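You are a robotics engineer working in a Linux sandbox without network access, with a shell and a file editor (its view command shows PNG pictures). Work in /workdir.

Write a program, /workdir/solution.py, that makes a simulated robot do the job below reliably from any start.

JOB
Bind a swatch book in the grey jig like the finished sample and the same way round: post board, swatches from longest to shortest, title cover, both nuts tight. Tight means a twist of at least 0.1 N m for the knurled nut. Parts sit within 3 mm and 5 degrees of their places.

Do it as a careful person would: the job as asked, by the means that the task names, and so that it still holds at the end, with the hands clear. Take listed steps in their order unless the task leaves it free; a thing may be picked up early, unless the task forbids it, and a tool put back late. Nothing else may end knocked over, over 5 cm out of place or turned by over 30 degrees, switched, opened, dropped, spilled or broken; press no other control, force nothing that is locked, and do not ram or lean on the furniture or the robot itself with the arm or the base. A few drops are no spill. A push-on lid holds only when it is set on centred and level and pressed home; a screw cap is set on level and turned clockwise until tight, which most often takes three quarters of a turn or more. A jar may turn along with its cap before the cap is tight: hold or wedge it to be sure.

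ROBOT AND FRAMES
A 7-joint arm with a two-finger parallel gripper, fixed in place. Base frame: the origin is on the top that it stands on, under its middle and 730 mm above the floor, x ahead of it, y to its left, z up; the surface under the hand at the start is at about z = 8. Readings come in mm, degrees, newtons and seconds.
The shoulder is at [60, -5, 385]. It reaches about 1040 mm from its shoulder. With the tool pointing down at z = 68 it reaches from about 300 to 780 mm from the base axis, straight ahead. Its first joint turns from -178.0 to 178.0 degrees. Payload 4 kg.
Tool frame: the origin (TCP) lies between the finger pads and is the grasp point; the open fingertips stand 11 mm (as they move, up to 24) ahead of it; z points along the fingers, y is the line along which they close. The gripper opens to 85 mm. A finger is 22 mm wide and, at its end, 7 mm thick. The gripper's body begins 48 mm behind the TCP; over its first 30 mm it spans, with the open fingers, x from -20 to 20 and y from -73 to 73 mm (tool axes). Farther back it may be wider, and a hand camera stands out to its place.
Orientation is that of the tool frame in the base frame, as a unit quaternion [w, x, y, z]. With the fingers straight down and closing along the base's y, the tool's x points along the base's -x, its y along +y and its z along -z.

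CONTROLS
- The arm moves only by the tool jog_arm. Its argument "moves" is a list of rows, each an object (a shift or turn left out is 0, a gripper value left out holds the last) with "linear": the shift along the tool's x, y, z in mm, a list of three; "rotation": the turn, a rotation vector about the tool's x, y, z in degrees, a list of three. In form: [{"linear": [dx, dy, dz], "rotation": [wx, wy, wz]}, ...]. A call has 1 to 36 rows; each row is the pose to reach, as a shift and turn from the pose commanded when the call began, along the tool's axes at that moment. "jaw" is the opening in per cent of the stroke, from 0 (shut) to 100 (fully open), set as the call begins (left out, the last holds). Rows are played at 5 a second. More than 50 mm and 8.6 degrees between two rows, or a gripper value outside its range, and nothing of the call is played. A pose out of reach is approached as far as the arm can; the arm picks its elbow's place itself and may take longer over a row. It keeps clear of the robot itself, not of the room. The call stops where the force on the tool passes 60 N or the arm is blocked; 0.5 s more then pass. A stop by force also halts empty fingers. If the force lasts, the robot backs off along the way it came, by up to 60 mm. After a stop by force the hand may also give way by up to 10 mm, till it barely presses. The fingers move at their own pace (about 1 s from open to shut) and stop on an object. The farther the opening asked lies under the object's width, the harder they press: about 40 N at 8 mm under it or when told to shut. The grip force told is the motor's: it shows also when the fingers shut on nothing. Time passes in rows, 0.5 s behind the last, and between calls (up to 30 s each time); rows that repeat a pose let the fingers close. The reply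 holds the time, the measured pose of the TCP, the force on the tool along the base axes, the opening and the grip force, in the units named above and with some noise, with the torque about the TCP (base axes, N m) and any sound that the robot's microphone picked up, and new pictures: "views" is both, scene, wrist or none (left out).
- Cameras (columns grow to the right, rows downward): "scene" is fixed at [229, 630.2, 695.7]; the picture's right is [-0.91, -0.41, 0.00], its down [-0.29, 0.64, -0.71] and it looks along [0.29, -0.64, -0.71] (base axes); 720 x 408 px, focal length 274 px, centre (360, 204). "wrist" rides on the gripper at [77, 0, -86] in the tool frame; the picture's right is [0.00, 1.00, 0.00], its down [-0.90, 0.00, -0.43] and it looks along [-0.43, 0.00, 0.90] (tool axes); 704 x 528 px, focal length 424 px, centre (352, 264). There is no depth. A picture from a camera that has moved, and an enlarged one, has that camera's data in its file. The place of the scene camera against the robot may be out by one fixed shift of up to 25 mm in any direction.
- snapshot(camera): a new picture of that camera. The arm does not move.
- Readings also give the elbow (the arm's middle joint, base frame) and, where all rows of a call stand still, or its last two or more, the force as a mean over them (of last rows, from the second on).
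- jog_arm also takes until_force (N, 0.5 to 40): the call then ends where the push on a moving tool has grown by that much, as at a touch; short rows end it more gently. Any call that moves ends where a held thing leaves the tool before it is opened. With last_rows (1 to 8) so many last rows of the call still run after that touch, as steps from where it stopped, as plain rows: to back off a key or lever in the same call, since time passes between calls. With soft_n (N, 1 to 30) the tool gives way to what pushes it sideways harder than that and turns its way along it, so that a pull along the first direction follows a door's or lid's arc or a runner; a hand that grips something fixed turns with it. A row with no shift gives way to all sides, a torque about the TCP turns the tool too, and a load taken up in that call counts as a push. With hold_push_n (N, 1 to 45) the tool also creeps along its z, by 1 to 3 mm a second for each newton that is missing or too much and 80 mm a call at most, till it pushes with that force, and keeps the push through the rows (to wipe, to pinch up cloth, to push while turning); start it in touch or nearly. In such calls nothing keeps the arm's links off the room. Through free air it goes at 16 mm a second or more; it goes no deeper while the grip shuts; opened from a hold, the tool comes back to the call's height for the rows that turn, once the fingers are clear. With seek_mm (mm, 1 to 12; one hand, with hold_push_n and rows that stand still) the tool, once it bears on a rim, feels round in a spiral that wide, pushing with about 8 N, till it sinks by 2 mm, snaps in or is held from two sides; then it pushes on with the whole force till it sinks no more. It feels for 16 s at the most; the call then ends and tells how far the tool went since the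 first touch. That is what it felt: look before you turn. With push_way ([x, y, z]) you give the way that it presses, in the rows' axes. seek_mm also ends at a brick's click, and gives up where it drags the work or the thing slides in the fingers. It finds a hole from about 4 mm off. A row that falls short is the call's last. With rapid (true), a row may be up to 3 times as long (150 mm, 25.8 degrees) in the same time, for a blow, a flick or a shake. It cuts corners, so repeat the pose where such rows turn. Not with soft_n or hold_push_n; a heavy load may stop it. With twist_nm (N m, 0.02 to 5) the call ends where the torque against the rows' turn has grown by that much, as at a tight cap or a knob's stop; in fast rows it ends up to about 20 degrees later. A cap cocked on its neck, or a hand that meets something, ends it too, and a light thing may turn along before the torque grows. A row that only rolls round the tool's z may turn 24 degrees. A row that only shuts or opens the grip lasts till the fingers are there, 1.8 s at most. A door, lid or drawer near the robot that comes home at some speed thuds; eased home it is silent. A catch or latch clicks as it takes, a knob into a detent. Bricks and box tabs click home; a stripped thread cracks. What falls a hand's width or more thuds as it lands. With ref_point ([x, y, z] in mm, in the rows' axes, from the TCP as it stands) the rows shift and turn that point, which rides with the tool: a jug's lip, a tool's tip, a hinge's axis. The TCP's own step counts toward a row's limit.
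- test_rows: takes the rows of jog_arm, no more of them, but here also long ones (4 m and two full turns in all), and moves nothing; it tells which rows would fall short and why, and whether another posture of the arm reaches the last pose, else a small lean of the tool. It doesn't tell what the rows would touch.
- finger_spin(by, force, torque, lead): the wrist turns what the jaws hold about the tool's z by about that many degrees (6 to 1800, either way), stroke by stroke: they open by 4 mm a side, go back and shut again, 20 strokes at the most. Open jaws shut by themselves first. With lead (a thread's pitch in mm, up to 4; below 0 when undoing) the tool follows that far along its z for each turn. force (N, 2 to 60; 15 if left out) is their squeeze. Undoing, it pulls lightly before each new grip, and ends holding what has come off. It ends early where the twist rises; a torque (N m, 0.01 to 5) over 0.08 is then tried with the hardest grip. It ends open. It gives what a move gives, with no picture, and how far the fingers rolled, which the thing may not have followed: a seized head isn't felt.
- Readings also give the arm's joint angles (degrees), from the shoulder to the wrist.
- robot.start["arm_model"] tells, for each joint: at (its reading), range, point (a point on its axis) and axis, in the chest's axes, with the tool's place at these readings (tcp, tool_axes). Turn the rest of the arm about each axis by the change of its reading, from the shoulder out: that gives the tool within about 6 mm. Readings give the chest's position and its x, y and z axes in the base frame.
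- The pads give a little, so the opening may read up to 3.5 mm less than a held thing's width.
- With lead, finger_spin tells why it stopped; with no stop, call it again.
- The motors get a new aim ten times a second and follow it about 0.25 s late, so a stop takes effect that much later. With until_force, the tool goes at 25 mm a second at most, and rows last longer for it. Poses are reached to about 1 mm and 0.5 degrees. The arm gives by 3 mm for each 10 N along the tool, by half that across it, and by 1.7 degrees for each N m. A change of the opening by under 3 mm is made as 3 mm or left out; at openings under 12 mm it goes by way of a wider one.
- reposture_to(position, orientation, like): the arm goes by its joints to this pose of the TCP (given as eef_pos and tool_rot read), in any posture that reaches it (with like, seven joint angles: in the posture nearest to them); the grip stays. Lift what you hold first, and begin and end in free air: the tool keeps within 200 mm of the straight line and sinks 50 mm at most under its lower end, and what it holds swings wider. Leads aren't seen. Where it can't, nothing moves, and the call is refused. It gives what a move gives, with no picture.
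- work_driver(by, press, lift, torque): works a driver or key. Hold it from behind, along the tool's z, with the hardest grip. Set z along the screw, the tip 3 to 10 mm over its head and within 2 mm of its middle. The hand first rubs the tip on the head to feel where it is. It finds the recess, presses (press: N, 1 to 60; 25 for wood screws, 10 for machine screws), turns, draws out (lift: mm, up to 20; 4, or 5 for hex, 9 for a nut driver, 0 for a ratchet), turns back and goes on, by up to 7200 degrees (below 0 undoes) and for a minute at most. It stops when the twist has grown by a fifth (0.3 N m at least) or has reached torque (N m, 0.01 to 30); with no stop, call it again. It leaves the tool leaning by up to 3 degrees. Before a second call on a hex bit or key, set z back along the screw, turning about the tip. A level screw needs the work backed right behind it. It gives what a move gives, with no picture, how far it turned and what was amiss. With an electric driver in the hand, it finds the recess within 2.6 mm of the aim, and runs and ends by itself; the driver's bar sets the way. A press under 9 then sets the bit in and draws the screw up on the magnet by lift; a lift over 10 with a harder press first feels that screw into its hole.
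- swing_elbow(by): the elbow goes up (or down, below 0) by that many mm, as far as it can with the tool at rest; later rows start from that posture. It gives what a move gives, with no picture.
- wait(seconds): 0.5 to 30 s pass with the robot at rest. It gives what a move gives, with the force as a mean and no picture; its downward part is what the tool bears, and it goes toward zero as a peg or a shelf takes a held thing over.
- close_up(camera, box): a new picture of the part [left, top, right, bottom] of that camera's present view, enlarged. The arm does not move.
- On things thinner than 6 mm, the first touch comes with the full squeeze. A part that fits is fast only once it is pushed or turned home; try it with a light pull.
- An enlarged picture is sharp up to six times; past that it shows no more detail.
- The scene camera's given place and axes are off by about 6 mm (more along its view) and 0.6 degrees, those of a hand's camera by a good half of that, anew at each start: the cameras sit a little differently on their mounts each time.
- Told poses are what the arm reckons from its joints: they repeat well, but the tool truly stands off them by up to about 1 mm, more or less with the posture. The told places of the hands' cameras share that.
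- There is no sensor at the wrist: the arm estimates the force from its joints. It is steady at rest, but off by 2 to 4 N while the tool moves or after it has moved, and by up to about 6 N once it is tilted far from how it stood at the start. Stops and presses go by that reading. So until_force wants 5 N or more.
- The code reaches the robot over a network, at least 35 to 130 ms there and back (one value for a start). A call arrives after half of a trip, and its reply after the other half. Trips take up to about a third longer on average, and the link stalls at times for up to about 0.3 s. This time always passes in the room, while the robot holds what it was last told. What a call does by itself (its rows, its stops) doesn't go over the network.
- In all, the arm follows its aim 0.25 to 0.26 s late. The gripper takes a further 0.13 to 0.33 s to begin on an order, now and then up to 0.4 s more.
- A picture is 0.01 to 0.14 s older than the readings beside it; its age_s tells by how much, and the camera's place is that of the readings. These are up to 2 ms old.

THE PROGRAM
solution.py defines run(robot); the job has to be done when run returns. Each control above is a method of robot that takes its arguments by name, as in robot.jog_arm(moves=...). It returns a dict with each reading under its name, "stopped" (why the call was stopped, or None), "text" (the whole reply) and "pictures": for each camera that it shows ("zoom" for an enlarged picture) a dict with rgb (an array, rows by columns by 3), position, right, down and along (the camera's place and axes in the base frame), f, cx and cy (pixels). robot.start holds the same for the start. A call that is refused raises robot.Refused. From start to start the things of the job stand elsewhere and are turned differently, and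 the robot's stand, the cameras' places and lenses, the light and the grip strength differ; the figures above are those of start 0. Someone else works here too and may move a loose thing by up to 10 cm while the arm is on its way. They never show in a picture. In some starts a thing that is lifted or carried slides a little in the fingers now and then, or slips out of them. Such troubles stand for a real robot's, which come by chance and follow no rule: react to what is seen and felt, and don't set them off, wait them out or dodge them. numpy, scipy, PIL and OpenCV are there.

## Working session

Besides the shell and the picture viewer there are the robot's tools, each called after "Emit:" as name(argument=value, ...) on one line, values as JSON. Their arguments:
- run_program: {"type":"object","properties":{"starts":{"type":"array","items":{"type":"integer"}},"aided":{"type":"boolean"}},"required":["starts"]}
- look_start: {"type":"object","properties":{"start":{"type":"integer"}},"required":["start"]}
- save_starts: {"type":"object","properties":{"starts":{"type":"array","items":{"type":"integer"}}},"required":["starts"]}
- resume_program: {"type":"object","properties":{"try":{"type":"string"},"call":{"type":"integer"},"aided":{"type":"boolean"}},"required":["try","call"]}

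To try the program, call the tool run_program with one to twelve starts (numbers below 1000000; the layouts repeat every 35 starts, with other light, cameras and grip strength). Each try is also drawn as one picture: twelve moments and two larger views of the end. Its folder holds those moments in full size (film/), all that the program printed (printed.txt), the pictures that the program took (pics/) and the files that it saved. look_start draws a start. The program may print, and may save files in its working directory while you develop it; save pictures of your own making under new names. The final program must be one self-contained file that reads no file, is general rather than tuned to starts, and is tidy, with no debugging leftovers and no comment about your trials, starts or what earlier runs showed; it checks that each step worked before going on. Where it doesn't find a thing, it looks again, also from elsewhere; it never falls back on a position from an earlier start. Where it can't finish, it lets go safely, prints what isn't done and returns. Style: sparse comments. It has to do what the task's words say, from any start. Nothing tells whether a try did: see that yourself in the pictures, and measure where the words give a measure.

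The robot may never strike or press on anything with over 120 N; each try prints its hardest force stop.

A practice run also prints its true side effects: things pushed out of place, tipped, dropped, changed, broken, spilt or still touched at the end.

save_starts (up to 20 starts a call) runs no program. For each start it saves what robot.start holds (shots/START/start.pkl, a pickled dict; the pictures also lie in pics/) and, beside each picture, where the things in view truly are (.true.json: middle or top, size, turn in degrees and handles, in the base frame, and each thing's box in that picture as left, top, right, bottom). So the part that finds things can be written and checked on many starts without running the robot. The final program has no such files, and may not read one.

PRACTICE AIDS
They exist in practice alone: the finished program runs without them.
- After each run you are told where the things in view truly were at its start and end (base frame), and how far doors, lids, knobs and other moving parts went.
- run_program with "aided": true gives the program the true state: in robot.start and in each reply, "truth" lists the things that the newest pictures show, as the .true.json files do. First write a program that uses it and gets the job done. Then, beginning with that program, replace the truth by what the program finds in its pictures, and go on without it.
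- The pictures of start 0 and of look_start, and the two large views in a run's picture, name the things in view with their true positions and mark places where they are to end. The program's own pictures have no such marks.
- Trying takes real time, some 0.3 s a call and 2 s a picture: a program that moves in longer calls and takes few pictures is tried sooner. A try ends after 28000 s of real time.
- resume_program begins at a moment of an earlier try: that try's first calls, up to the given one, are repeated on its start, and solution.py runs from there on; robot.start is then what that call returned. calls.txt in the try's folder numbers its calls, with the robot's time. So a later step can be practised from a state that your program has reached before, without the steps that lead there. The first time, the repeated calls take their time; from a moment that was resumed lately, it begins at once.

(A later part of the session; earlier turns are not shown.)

View /tmp/m.png

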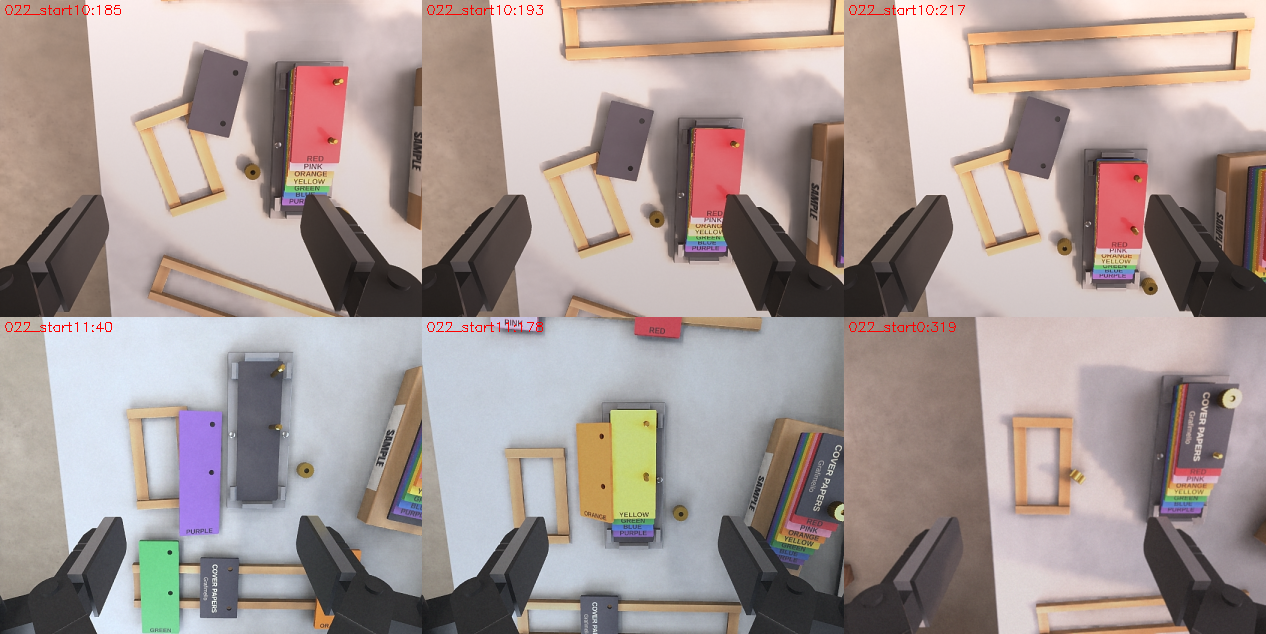

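```bash
cd /workdir && ls -la . src dev && wc -l src/* && cat build.py && cat src/a_head.py
```

```text
.:
total 176
drwxr-xr-x  14 agent agent   4096 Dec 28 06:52 .
drwxr-xr-x  22 root  root    4096 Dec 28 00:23 ..
-rw-r--r--   1 agent agent    439 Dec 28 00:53 build.py
drwxr-xr-x   2 agent agent   4096 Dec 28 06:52 dev
-rw-r--r--   1 agent agent    757 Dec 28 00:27 mont.py
drwxr-xr-x   2 agent agent   4096 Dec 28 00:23 pics
drwxr-xr-x 110 agent agent   4096 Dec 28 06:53 runs
drwxr-xr-x  40 agent agent   4096 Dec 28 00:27 shots
-rw-r--r--   1 agent agent    616 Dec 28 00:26 show.py
-rw-r--r--   1 agent agent 102897 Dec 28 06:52 solution.py
drwxr-xr-x   2 agent agent   4096 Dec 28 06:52 src
drwxr-xr-x   2 agent agent   4096 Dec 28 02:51 src_v1
drwxr-xr-x   2 agent agent   4096 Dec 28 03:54 src_v2
drwxr-xr-x   2 agent agent   4096 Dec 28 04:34 src_v3a
drwxr-xr-x   2 agent agent   4096 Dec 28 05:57 src_v3b
drwxr-xr-x   2 agent agent   4096 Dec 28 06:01 src_v3c
drwxr-xr-x   2 agent agent   4096 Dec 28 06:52 src_v3d
drwxr-xr-x   3 agent agent   4096 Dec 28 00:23 start0
-rw-r--r--   1 agent agent    961 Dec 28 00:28 stats.py

dev:
total 248
drwxr-xr-x  2 agent agent 4096 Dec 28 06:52 .
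drwxr-xr-x 14 agent agent 4096 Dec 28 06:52 ..
-rw-r--r--  1 agent agent 2010 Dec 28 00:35 base0.py
-rw-r--r--  1 agent agent 1770 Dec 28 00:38 cal4.npz
-rw-r--r--  1 agent agent 1508 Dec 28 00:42 cal_007_start0.pkl
-rw-r--r--  1 agent agent 1508 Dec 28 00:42 cal_007_start14.pkl
-rw-r--r--  1 agent agent 1508 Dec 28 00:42 cal_007_start16.pkl
-rw-r--r--  1 agent agent 1508 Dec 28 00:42 cal_007_start25.pkl
-rw-r--r--  1 agent agent 1508 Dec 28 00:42 cal_007_start3.pkl
-rw-r--r--  1 agent agent 1508 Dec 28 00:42 cal_007_start8.pkl
-rw-r--r--  1 agent agent 1508 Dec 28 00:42 cal_008_start4.pkl
-rw-r--r--  1 agent agent 1580 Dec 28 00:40 col.py
-rw-r--r--  1 agent agent  278 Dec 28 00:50 cor_007_start0.pkl
-rw-r--r--  1 agent agent  278 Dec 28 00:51 cor_007_start14.pkl
-rw-r--r--  1 agent agent  278 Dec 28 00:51 cor_007_start16.pkl
-rw-r--r--  1 agent agent  278 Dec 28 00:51 cor_007_start25.pkl
-rw-r--r--  1 agent agent  278 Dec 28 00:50 cor_007_start3.pkl
-rw-r--r--  1 agent agent  278 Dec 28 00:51 cor_007_start8.pkl
-rw-r--r--  1 agent agent  278 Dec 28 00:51 cor_008_start4.pkl
-rw-r--r--  1 agent agent  730 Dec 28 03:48 crop.py
-rw-r--r--  1 agent agent 2586 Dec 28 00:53 debug.py
-rw-r--r--  1 agent agent  321 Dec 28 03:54 ed.py
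-rwxr-xr-x  1 agent agent  606 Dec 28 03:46 ev.sh
-rw-r--r--  1 agent agent 7052 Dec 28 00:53 exp1.py
-rw-r--r--  1 agent agent  784 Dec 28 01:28 exp2.py
-rw-r--r--  1 agent agent  606 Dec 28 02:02 exp3.py
-rw-r--r--  1 agent agent 2362 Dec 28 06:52 faults.py
-rw-r--r--  1 agent agent  944 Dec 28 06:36 flip.py
-rw-r--r--  1 agent agent  882 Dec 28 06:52 flipc.py
-rw-r--r--  1 agent agent 4837 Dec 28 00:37 geo0.py
-rw-r--r--  1 agent agent 1921 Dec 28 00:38 geo1.py
-rw-r--r--  1 agent agent 3140 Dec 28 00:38 geo2.py
-rw-r--r--  1 agent agent  364 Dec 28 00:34 lg.py
-rw-r--r--  1 agent agent 2596 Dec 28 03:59 lib.py
-rwxr-xr-x  1 agent agent  405 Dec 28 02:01 lv.sh
-rw-r--r--  1 agent agent  712 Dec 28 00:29 m.py
-rwxr-xr-x  1 agent agent  510 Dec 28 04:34 ov.sh
-rw-r--r--  1 agent agent  507 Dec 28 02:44 pv.py
-rw-r--r--  1 agent agent  585 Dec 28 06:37 t_back.py
-rw-r--r--  1 agent agent 1525 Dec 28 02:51 t_bias.py
-rw-r--r--  1 agent agent  993 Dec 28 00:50 t_cal.py
-rw-r--r--  1 agent agent 1432 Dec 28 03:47 t_col.py
-rw-r--r--  1 agent agent  844 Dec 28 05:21 t_drags.py
-rw-r--r--  1 agent agent 1003 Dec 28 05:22 t_elbow.py
-rw-r--r--  1 agent agent 1507 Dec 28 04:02 t_even.py
-rw-r--r--  1 agent agent 1090 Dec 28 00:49 t_find.py
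-rw-r--r--  1 agent agent 1070 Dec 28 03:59 t_held.py
-rw-r--r--  1 agent agent 1621 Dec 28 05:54 t_hue.py
-rw-r--r--  1 agent agent 1257 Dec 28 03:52 t_jig.py
-rw-r--r--  1 agent agent  406 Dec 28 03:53 t_jig2.py
-rw-r--r--  1 agent agent 1339 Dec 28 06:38 t_lane.py
-rw-r--r--  1 agent agent  947 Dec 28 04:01 t_lean.py
-rw-r--r--  1 agent agent 1295 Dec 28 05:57 t_letter.py
-rw-r--r--  1 agent agent 1265 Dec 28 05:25 t_plan.py
-rw-r--r--  1 agent agent 1169 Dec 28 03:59 t_sight.py
-rw-r--r--  1 agent agent  541 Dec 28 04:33 t_steep.py
-rw-r--r--  1 agent agent 1192 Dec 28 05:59 t_stock.py
-rw-r--r--  1 agent agent 1702 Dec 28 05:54 t_tail.py
-rw-r--r--  1 agent agent 1208 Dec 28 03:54 t_tip.py
-rw-r--r--  1 agent agent  595 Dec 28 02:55 t_v2.py

src:
total 112
drwxr-xr-x  2 agent agent  4096 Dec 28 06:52 .
drwxr-xr-x 14 agent agent  4096 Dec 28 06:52 ..
-rw-r--r--  1 agent agent  5807 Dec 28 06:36 a_head.py
-rw-r--r--  1 agent agent  7587 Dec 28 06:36 b_shapes.py
-rw-r--r--  1 agent agent 11904 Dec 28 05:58 c_view.py
-rw-r--r--  1 agent agent 17715 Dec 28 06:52 d_find.py
-rw-r--r--  1 agent agent  6939 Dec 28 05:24 e_arm.py
-rw-r--r--  1 agent agent 11207 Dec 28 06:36 f_bench.py
-rw-r--r--  1 agent agent 35905 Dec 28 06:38 g_job.py
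  188 src/a_head.py
  171 src/b_shapes.py
  248 src/c_view.py
  337 src/d_find.py
  160 src/e_arm.py
  226 src/f_bench.py
  726 src/g_job.py
 2056 total
import glob,sys,re
src=''.join(open(f).read() for f in sorted(glob.glob('/workdir/src/*.py')))
if 'final' in sys.argv:
    src=''.join(l for l in src.splitlines(True) if not l.rstrip().endswith('#D'))
else:
    for f in sys.argv[1:]: src+='\n'+open(f).read()
    src+='\n'+open('/workdir/dev/debug.py').read()
compile(src,'solution.py','exec')
open('/workdir/solution.py','w').write(src.rstrip()+'\n')
print(len(src.splitlines()),'lines')
"""Binds the swatch book: post board into the jig, swatches, title cover, two nuts.

Lengths are in mm and angles in degrees. A flat part's frame lies on its underside, midway
between its holes or posts, with x towards the bound end (the head). A nut's frame lies in its
middle, with z along its hole. A grip is the tool's pose in the frame of the thing held.
"""
from contextlib import suppress
from itertools import product

import cv2
import numpy as np
from numpy.linalg import inv, norm
from scipy.spatial.transform import Rotation

WIDTH = 54.0
HEAD = 47.0
PINS = np.array([[31.0, -15.0], [-31.0, -15.0]])
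HOLE_R = 3.2
POST_R = 3.0
POST_TOP = 46.0
NUT_R = 9.68
NUT_H = 11.0
REST_TOP = 8.0
JIG_TOP = 8.0
SAMPLE_BASE = 25.0

# Length and thickness, in the order of binding.
PLATES = {
    "post board": (174.0, 3.0),
    "purple swatch": (164.0, 4.5),
    "blue swatch": (154.0, 4.5),
    "green swatch": (144.0, 4.5),
    "yellow swatch": (134.0, 4.5),
    "orange swatch": (124.0, 4.5),
    "pink swatch": (114.0, 4.5),
    "red swatch": (104.0, 4.5),
    "title cover": (94.0, 3.0),
}
BOARD, *SWATCHES, COVER = PLATES
LEVEL = dict(zip(PLATES, np.cumsum([0.0] + [t for _, t in PLATES.values()])))
BOOK_TOP = LEVEL[COVER] + PLATES[COVER][1]
# Hue, its spread, and the least saturation that is left in full sun.
COLOURS = {
    "purple swatch": (-88, 25, 0.2),
    "blue swatch": (-143, 22, 0.25),
    "green swatch": (134, 28, 0.2),
    "yellow swatch": (65, 22, 0.0),
    "orange swatch": (45, 22, 0.12),
    "pink swatch": (-35, 30, 0.0),
    "red swatch": (-3, 15, 0.35),
}
UP = np.array([0.0, 0.0, 1.0])


class Trouble(Exception):
    """A step did not work."""


# ---------------------------------------------------------------- geometry

def turn(axis, degrees):
    return Rotation.from_euler(axis, degrees, degrees=True).as_matrix()


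def frame(position=(0, 0, 0), rotation=None):
    T = np.eye(4)
    T[:3, 3] = position
    if rotation is not None:
        T[:3, :3] = rotation
    return T


def flat(x, y, z, yaw):
    return frame((x, y, z), turn("z", yaw))


def apply(T, points):
    return np.asarray(points, float) @ T[:3, :3].T + T[:3, 3]


def nudged(T, step):
    """T shifted and turned (radians) along its own axes."""
    return T @ frame(step[:3], Rotation.from_rotvec(step[3:]).as_matrix())


def offset(A, B):
    """The step that takes A to B."""
    D = inv(A) @ B
    return np.r_[D[:3, 3], Rotation.from_matrix(D[:3, :3]).as_rotvec()]


def apart(A, B):
    step = offset(A, B)
    return norm(step[:3]), np.degrees(norm(step[3:]))


def yaw_of(T):
    return np.degrees(np.arctan2(T[1, 0], T[0, 0]))


def tilt_of(T):
    return np.degrees(np.arccos(min(1.0, abs(T[2, 2]))))


def levelled(T, z):
    return flat(*T[:2, 3], z, yaw_of(T))


def wrap(degrees):
    return (degrees + 180.0) % 360.0 - 180.0


def unit(v):
    v = np.asarray(v, float)
    return v / (norm(v, axis=-1, keepdims=True) + 1e-12)


def grid(*axes):
    return np.stack(np.meshgrid(*axes, indexing="ij"), -1).reshape(-1, len(axes)).astype(float)


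def ring(radius, count):
    a = np.arange(count) * 2 * np.pi / count
    return radius * np.c_[np.cos(a), np.sin(a), np.zeros(count)]


def cheapest(options, surcharge):
    """The best of the (cost, thing) options, once the slow, never negative surcharge is added."""
    best = (np.inf, None)
    for cost, thing in sorted(options, key=lambda option: option[0]):
        if cost >= best[0]:
            break
        cost += surcharge(thing)
        best = (cost, thing) if cost < best[0] else best
    return best


def tip_ahead(opening):
    """How far the fingertips stand ahead of the TCP."""
    return np.sqrt(57.0 ** 2 - (opening / 2 - 6) ** 2) - 33.0


def finger_boxes(opening):
    """Boxes in the tool frame that enclose the finger on the +y side."""
    y, z = opening / 2, tip_ahead(opening)
    return [((-11, y, z - 38), (11, y + 7.5, z)),
            ((-11, y + 5, z - 38), (11, y + 16, z - 12)),
            ((-18, y + 2, z - 62), (18, y + 25, z - 38)),
            ((-19, y - 3, z - 85), (19, y + 30, z - 55)),
            ((-14, y + 20, z - 95), (14, y + 45, z - 48)),
            ((-14, y + 20, z - 100), (14, 85, z - 62))]


def hand_points(opening):
    """Points on the lower side of the fingers, the gripper's body and the camera."""
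    boxes = [(low, high, 4.0) for low, high in finger_boxes(opening)[:2]]
    boxes += [(low, high, 8.0) for low, high in finger_boxes(opening)[2:4]]
    boxes += [((-20, 0, -78), (20, opening / 2 + 30, -48), 8.0), ((-62, 0, -130), (45, 45, -80), 14.0),
              ((60, 0, -125), (105, 20, -82), 14.0)]
    points = np.vstack([grid(*[np.linspace(a, b, int((b - a) / step) + 2) for a, b in zip(low[:2], high[:2])],
                             np.linspace(high[2] - 3 * step, high[2], 3)) for low, high, step in boxes])
    return np.vstack([points, points * (1, -1, 1)])


def clearance(points, solids):
    """The least distance from the points to the boxes, each given as (frame, low, high)."""
    least = 1e3
    for T, low, high in solids:
        local = apply(inv(T), points)
        gap = np.maximum(np.asarray(low) - local, local - high)
        least = min(least, (norm(np.maximum(gap, 0), axis=1) + np.minimum(gap.max(1), 0)).min())
    return least


def hidden(eye, points, solids):
    """Which points lie behind one of the boxes."""
    out = np.zeros(len(points), bool)
    for T, low, high in solids:
        back = inv(T)
        start = apply(back, points)
        way = apply(back, eye) - start
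        way[abs(way) < 1e-9] = 1e-9
        a, b = (np.asarray(low) - start) / way, (np.asarray(high) - start) / way
        enter, leave = np.minimum(a, b).max(1), np.maximum(a, b).min(1)
        out |= (leave > enter) & (leave > 0) & (enter < 1)
    return out
```

```bash
cd /workdir && cat src/e_arm.py
```

```text
# ---------------------------------------------------------------- the arm

STROKE = 85.2
PITCH = 1.0
WRIST = 309.5
ELBOW_UP = np.array([0.0, 25.0, 0.0, 90.0, 0.0, 60.0, 0.0])


def down(yaw, pitch=0.0):
    """Fingers down and leaning out by pitch, with the camera on the side that yaw points to."""
    return turn("z", yaw) @ turn("y", -pitch) @ np.diag([1.0, -1.0, -1.0])


def heading(T):
    """The yaw of a tool pose, as down() takes it."""
    return np.degrees(np.arctan2(T[0, 1], -T[1, 1]))


def lean_of(T):
    """The pitch of a tool pose, as down() takes it."""
    way = turn("z", -heading(T)) @ T[:3, 2]
    return np.degrees(np.arctan2(way[0], -way[2]))


def raised(T, by):
    return frame(by * UP) @ T


def backed(T, by):
    return T @ frame(-by * UP)


def between(A, B, t):
    return nudged(A, t * offset(A, B))


class Arm:
    def __init__(self, robot):
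        self.robot = robot
        self.read(robot.start)
        self.aim = self.pose
        self.shoulder = np.array(robot.start["chest position"]) + robot.start["arm_model"]["point"][1]
        self.mounts = [inv(self.pose) @ camera_frame(robot.start["pictures"]["wrist"])]
        self.camera = Camera(self.mounts[0])
        self.ledge = []

    def read(self, reply):
        w, x, y, z = reply["tool_rot"]
        self.pose = frame(reply["eef_pos"], Rotation.from_quat([x, y, z, w]).as_matrix())
        self.reply = reply
        self.opening = float(reply["width"])
        self.force = np.array(reply.get("mean force") or reply["force"], float)
        self.joints = np.array(reply["joint angles"], float)

    def bearing(self, point):
        return np.degrees(np.arctan2(point[1] - self.shoulder[1], point[0] - self.shoulder[0]))

    def roll_of(self, T):
        return wrap(heading(T) - self.bearing(T[:3, 3]))

    def strain(self, *poses):
        """Zero where the arm is at ease, and over one where it may fall short or touch the wall."""
        worst = 0.0
        for T in poses:
            wrist, roll = backed(T, WRIST)[:3, 3] - self.shoulder, self.roll_of(T)
            outward = wrist[:2] @ unit(T[:2, 3] - self.shoulder[:2])
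            worst = max(worst, (275 - outward) / 22, (norm(wrist) - 685) / 32, (abs(roll) - 110) / 40)
            for wall, _, _ in self.ledge[:1]:
                # The elbow swings against the hand's roll.
                elbow = 0.6 * wrist + np.clip(1.3 * roll, -80, 80) * unit(np.cross(wrist, UP))
                edge = wall[:3, 0] @ (wall[:3, 3] - self.shoulder)
                worst = max(worst, (max(wall[:3, 0] @ wrist, wall[:3, 0] @ elbow + 65) - edge + 10) / 30)
        return worst

    def play(self, poses, **options):
        rows = [offset(self.aim, T) for T in poses]
        self.read(self.robot.jog_arm(
            moves=[{"linear": r[:3].tolist(), "rotation": np.degrees(r[3:]).tolist()} for r in rows], **options))
        if not self.reply["stopped"]:
            self.aim = poses[-1]
            return True
        # The aim stays on the rows' line, however far the arm gives.
        line = [between(A, B, t) for A, B in zip([self.aim] + poses, poses) for t in np.linspace(0, 1, 9)]
        self.aim = min(line, key=lambda T: norm(offset(T, self.pose) * (1, 1, 1, 50, 50, 50)))
        if apart(self.aim, self.pose)[0] > 3:
            self.aim = self.pose
        return False

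    def rows_to(self, goals, step, swing=7.0):
        legs = list(goals)
        # A long roll has to go the way that the last joint allows.
        roll = self.joints[6] + wrap(self.roll_of(self.aim) - self.joints[6])
        needed = self.roll_of(legs[0]) - roll
        if abs(needed) > 120:
            legs = [frame((1 - t) * self.aim[:3, 3] + t * legs[0][:3, 3], turn("z", t * needed) @ self.aim[:3, :3])
                    for t in (1 / 3, 2 / 3)] + legs
        poses = [self.aim]
        for leg in legs:
            start = poses[-1]
            shift, angle = apart(start, leg)
            count = int(max(1, np.ceil(shift / step), np.ceil(angle / swing)))
            poses += [between(start, leg, (k + 1) / count) for k in range(count)]
        return poses[1:]

    def move(self, *goals, step=40.0, swing=7.0, hold=0, opening=None, free=True, **options):
        """Goes through the goals on straight lines, and checks that it got there."""
        poses = self.rows_to(goals, step, swing)
        poses += poses[-1:] * hold
        jaw = {} if opening is None else {"jaw": float(np.clip(100 * opening / STROKE, 0, 100))}
        while poses:
            count = next((k for k, T in enumerate(poses) if k == 36 or apart(self.aim, T)[1] > 150), len(poses))
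            now, poses = poses[:count], poses[count:]
            if not self.play(now, **jaw, **({} if poses else options)):
                raise Trouble(f"the arm stopped: {self.reply['stopped']}")
            shift, angle = apart(self.aim, self.pose)
            if shift > 8 or angle > 4:
                self.aim = self.pose
                raise Trouble("the arm fell short")
        if free and (shift > 2.0 or angle > 1.2):
            self.aim = self.pose

    def feel(self, goal, force=6.0, step=2.0, **options):
        """Goes slowly towards goal; tells whether it touched something on the way."""
        poses = self.rows_to([goal], max(step, apart(self.aim, goal)[0] / 35))
        return not self.play(poses, until_force=force, **options)

    def trimmed(self, T):
        """T, shifted so as to make up for how far the hand now stands beside its aim."""
        return frame((self.aim - self.pose)[:3, 3] * (1, 1, 0)) @ T

    def holds(self):
        return self.reply["gripper_force"] > 4 and self.opening > 2.5

    def rise(self, height):
        if self.aim[2, 3] < height - 1:
            self.move(raised(self.aim, height - self.aim[2, 3]), step=30)

    def spin(self, by, torque):
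        self.read(self.robot.finger_spin(by=by, force=15, torque=torque, lead=PITCH if by > 0 else -PITCH))
        self.aim = self.pose

    def grip(self, opening):
        rows = int(abs(opening - self.opening) / 14) + 3
        self.move(self.aim, hold=rows, opening=opening, free=False)

    def look(self, *goals, **options):
        self.move(*(goals or [self.aim]), hold=3, views="wrist", **options)
        picture = self.reply["pictures"]["wrist"]
        if not self.camera.calibrated:
            self.mounts.append(inv(self.pose) @ camera_frame(picture))
            self.camera.told = nudged(self.mounts[0], np.median([offset(self.mounts[0], T) for T in self.mounts], 0))
        return View(picture, self.opening, self.camera)

    def reposture(self, T):
        x, y, z, w = Rotation.from_matrix(T[:3, :3]).as_quat().tolist()
        like = ELBOW_UP + (self.bearing(T[:3, 3]), 0, 0, 0, 0, 0, self.roll_of(T))
        self.read(self.robot.reposture_to(position=T[:3, 3].tolist(), orientation=[w, x, y, z], like=like.tolist()))
        self.aim = T if apart(T, self.pose)[0] < 2 else self.pose
```

```bash
cd /workdir && cat src/f_bench.py
```

```text
# ---------------------------------------------------------------- what stands where

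TRAVEL = 135.0
WORKSPACE = np.array([520.0, 40.0, 0.0])


def first_found(finder, views):
    """Tries each of the views as the one to search in."""
    for k in range(len(views)):
        found = finder(views[k:] + views[:k])
        if found is not None:
            return found
    return None


class Bench:
    """Finds the things on the table and keeps track of them."""

    def __init__(self, robot):
        self.arm = Arm(robot)
        self.centre = WORKSPACE
        self.sample = self.jig = self.book = self.lost = self.overview = None
        self.plates = {}
        self.face_down = False
        self.nuts = []
        self.false_nuts = []
        self.bound = []
        self.screwed = {}

    def sample_solids(self):
        return [] if self.sample is None else sample_solids(self.sample)

    def screwed_solids(self):
        return [nut_solid(T) for T in self.screwed.values()]

    def book_solids(self):
        if not self.bound:
            return []
        shape = BOOKS[self.bound[-1]]
        return shape.solids(self.book) + shape.rod_solids(self.book) + self.screwed_solids()

    def plate_solids(self, but=None):
        return [s for name, T in self.plates.items() if name != but
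                for s in SHAPES[name].solids(T) + SHAPES[name].rod_solids(T)]

    def obstacles(self, near, plate=None, nut=None):
        solids = self.sample_solids() + JIG.solids(self.jig) + self.book_solids() + self.plate_solids(plate)
        solids += self.arm.ledge + [nut_solid(T) for T in self.nuts if T is not nut]
        return [s for s in solids if clearance(near[None], [s]) < 200]

    def lookouts(self):
        x, y, _ = self.centre
        spots = [((x - 30, y, 440), 0, 25), ((x + 150, y, 300), 0, 25), ((x, y, 260), 80, 0),
                 ((x - 60, y, 230), 0, 0), ((x, y, 260), -80, 0)]
        return [frame(position, down(yaw, pitch)) for position, yaw, pitch in spots]

    def more_lookouts(self):
        x, y, _ = self.centre
        spots = [((x + 150, y + 110, 240), 20), ((x + 150, y - 110, 240), 20), ((x, y - 110, 240), 10),
                 ((x - 110, y - 110, 240), 0), ((x - 110, y + 130, 240), 0), ((x, y + 130, 240), 10)]
        poses = [frame(position, down(0, pitch)) for position, pitch in spots]
        return [T for T in poses if self.arm.strain(T) < 1]

    def views_around(self):
        """Pictures from over the place where a thing was lost, then from all over the table."""
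        self.arm.rise(TRAVEL)
        poses = self.lookouts()[:2] + self.more_lookouts()
        if self.lost is not None:
            near = [frame((*(self.lost[:2, 3] + (dx, 0)), 230), down(0, 15)) for dx in (-20, -70, 60, 130, -130, 190)]
            poses = [T for T in near if self.arm.strain(T) < 0.8][:2] + poses
        for T in poses:
            yield self.arm.look(T, opening=STROKE)

    def reset_posture(self):
        arm, place = self.arm, WORKSPACE + (-40, 0, 330)
        arm.rise(250)
        with suppress(Trouble):
            arm.move(frame(place, arm.aim[:3, :3]), opening=STROKE)
        arm.reposture(frame(place, down(0)))

    def unwind(self):
        """A wrist that has flipped over has little roll left."""
        if abs(self.arm.joints[4]) > 85:
            self.reset_posture()

    def find_work_area(self):
        arm = self.arm
        x, y, _ = WORKSPACE
        self.reset_posture()
        places = []
        for side in (0, -150, 150):
            view = arm.look(frame((x - 50, y + side, 460), down(0, 25)))
            self.sample = find_sample([view], WORKSPACE, 560)
            fits = [find_plate(name, [view], WORKSPACE, 560, self.sample_solids()) for name in SWATCHES]
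            places += [fit.pose[:3, 3] for fit in fits if fit]
            if len(places) >= 4 and np.ptp(places, axis=0)[0] > 250:
                self.centre = (np.min(places, 0) + np.max(places, 0)) / 2 * (1, 1, 0)
                return view
        raise Trouble("the swatches are not to be seen")

    def calibrate(self, views):
        solids, sightings = self.sample_solids(), []
        for name in SWATCHES:
            best = None
            for view in views:
                fit = find_plate(name, [view], self.centre, 420, solids)
                best = fit if fit and (best is None or fit.quality > best.quality) else best
                if best and best.quality > GOOD:
                    break
            fits = [(v, find_plate(name, [v], best.pose[:3, 3], 70, solids)) for v in views if best]
            sightings += [(name, v, fit.pose) for v, fit in fits if fit and apart(fit.pose, best.pose)[0] < 25]
        agreement = calibrate(self.arm.camera, sightings, solids) if len(sightings) >= 10 else 0
        say("cal", show(self.arm.camera.correction), agreement, len(sightings))  #D
        if agreement < 0.6:
            raise Trouble("the pictures do not agree with each other")
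        self.arm.camera.calibrated = True

    def survey(self):
        self.arm.camera = Camera(self.arm.camera.told)
        views = [self.find_work_area()]
        views = [self.arm.look(T) for T in self.lookouts()] + views
        self.sample = first_found(lambda vs: find_sample(vs, self.centre, 480), views)
        self.calibrate(views)
        self.overview = views[0]
        for extra in [None, *self.more_lookouts()]:
            views = views if extra is None else [self.arm.look(extra)] + views[:5]
            self.take_stock(views)
            if self.sample is not None and self.jig is not None:
                break
        else:
            raise Trouble("the jig or the sample is not to be seen")
        if self.jig[:3, 0] @ self.sample[:3, 0] < 0:
            self.jig = self.jig @ flat(0, 0, 0, 180)
        self.book = self.jig @ BOARD_IN_JIG
        things = np.array([T[:3, 3] for T in (self.sample, self.jig, *self.plates.values(), *self.nuts)])
        self.arm.ledge = find_ledge(views, self.jig[:3, 3], things)
        say("ledge", [(show(T), low[2]) for T, low, _ in self.arm.ledge[:1]])  #D
        say("jig", show(self.jig), "sample", show(self.sample), "nuts", [show(T)[:3] for T in self.nuts])  #D
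        for name, T in self.plates.items(): say(name, show(T))  #D

    def take_stock(self, views):
        self.sample = first_found(lambda vs: find_sample(vs, self.centre, 480), views)
        for name in PLATES:
            solids = self.sample_solids() + self.plate_solids(name)
            fit = first_found(lambda vs: find_plate(name, vs, self.centre, 450, solids, name == BOARD), views)
            if fit:
                self.plates[name] = fit.pose
        solids = self.sample_solids() + self.plate_solids()
        self.jig = find_jig(views, self.centre, 220, solids)
        for view in views:
            self.note_nuts([fit.pose for fit in find_nuts(view, self.centre, 520, solids)])

    def note_nuts(self, found):
        self.nuts = found + [T for T in self.nuts if all(apart(T, other)[0] > 15 for other in found)]

    def is_bound(self, pose):
        """Whether what was fitted at this pose is really a part of the book."""
        return bool(self.bound) and clearance(apply(pose, [(0, 0, 1.0)]), BOOKS[self.bound[-1]].solids(self.book)) < -0.3

    def sight_plate(self, name, view, centre, radius):
        best = None
        searches = [(False, REST_TOP, 0), (False, 0.0, 0)] + [(True, z, 0) for z in (REST_TOP, 22.0, 38.0, 54.0)]
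        for askew, z, roll in searches + [(True, 20.0, roll) for roll in (35, 55)]:
            fit = find_plate(name, [view], centre, radius, self.sample_solids(), askew, z, roll, name in SWATCHES)
            if fit and not self.is_bound(fit.pose) and (best is None or fit.quality > best.quality + 0.04):
                best = fit
            if best and best.quality > GOOD and (askew or name != BOARD):
                break
        return best

    def locate_plate(self, name):
        self.lost = self.plates.pop(name, self.lost)
        for view in self.views_around():
            fit = self.sight_plate(name, view, view.eye * (1, 1, 0), 1.1 * view.eye[2])
            if fit:
                self.plates[name], self.face_down = fit.pose, fit.face_down
                return
        raise Trouble(f"the {name} is not to be seen")

    def sight_nuts(self, view, centre, radius):
        """Looks for loose nuts on the table, the jig and the book; tells whether there are any."""
        posts = [(self.book @ frame((*pin, 0)), (-4, -4, BOOK_TOP), (4, 4, POST_TOP)) for pin in PINS]
        fixed = self.sample_solids() + self.screwed_solids() + posts
        book = self.book_solids()
        fits = find_nuts(view, self.book[:3, 3], 55, fixed, JIG_TOP + BOOK_TOP)
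        fits += find_tipped_nuts(view, self.book[:3, 3], 55, fixed, JIG_TOP + BOOK_TOP)
        for x, level in ((-62, 34), (-87, 24), (-112, 14)):
            fits += find_nuts(view, apply(self.book, (x, 0, 0)), 30, fixed, level + JIG_TOP, leaning=True)
        fits = [fit for fit in fits if 0 < clearance(fit.pose[None, :3, 3], book) < 11.5]
        for level in (0.0, REST_TOP):
            fits += find_nuts(view, centre, radius, fixed + book, level)
            fits += find_tipped_nuts(view, centre, radius, fixed + book, level)
        fits += find_nuts(view, centre, radius, fixed + book, REST_TOP, leaning=True)
        found = []
        # Of the fits on one line of sight the best counts, and a flat one on the table is likeliest.
        for fit in sorted(fits, key=lambda fit: 0.06 * (10 < tilt_of(fit.pose) < 70) + fit.pose[2, 3] / 500 - fit.quality):
            place = fit.pose[:3, 3]
            if (norm((place - centre)[:2]) < 1.5 * radius
                    and all(norm(place - other) > 10 for other in self.false_nuts)
                    and all(norm(np.cross(unit(place - view.eye), T[:3, 3] - view.eye)) > 12 for T in found)):
                found.append(fit.pose)
        if self.lost is not None:
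            found.sort(key=lambda T: apart(T, self.lost)[0])
        say("nuts seen", *[show(T) for T in found])  #D
        self.note_nuts(found)
        return bool(found)

    def locate_nut(self):
        for view in self.views_around():
            if self.sight_nuts(view, view.eye * (1, 1, 0), 1.1 * view.eye[2]):
                return
        raise Trouble("no loose nut is to be seen")

    def sight_posts(self, view, solids):
        """The book's frame, such that its posts' tips are where this view has them."""
        top = self.bound[-1]
        whole = Fit(BOOKS[top], self.book, [view], firmness((3, 3, 1.5), (0.3, 0.2, 2)), 1.5, solids)
        if whole.score() < 0.4:
            raise Trouble("the book is not as it was left")
        tips = frame((*PINS.mean(0), POST_TOP))
        rough = levelled(whole.pose @ tips, JIG_TOP + POST_TOP) @ inv(tips)
        posts = Fit(POSTS[top], rough, [view], firmness((3, 3, 0.05), (0.02, 0.02, 0.3)), 1.0, solids)
        say("posts", show(inv(self.book) @ rough), round(whole.score(), 2), show(inv(self.book) @ posts.pose), round(posts.score(), 2), posts.count())  #D
        return levelled(posts.pose, JIG_TOP) if posts.score() > 0.55 and apart(posts.pose, rough)[0] < 1.6 else rough
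```

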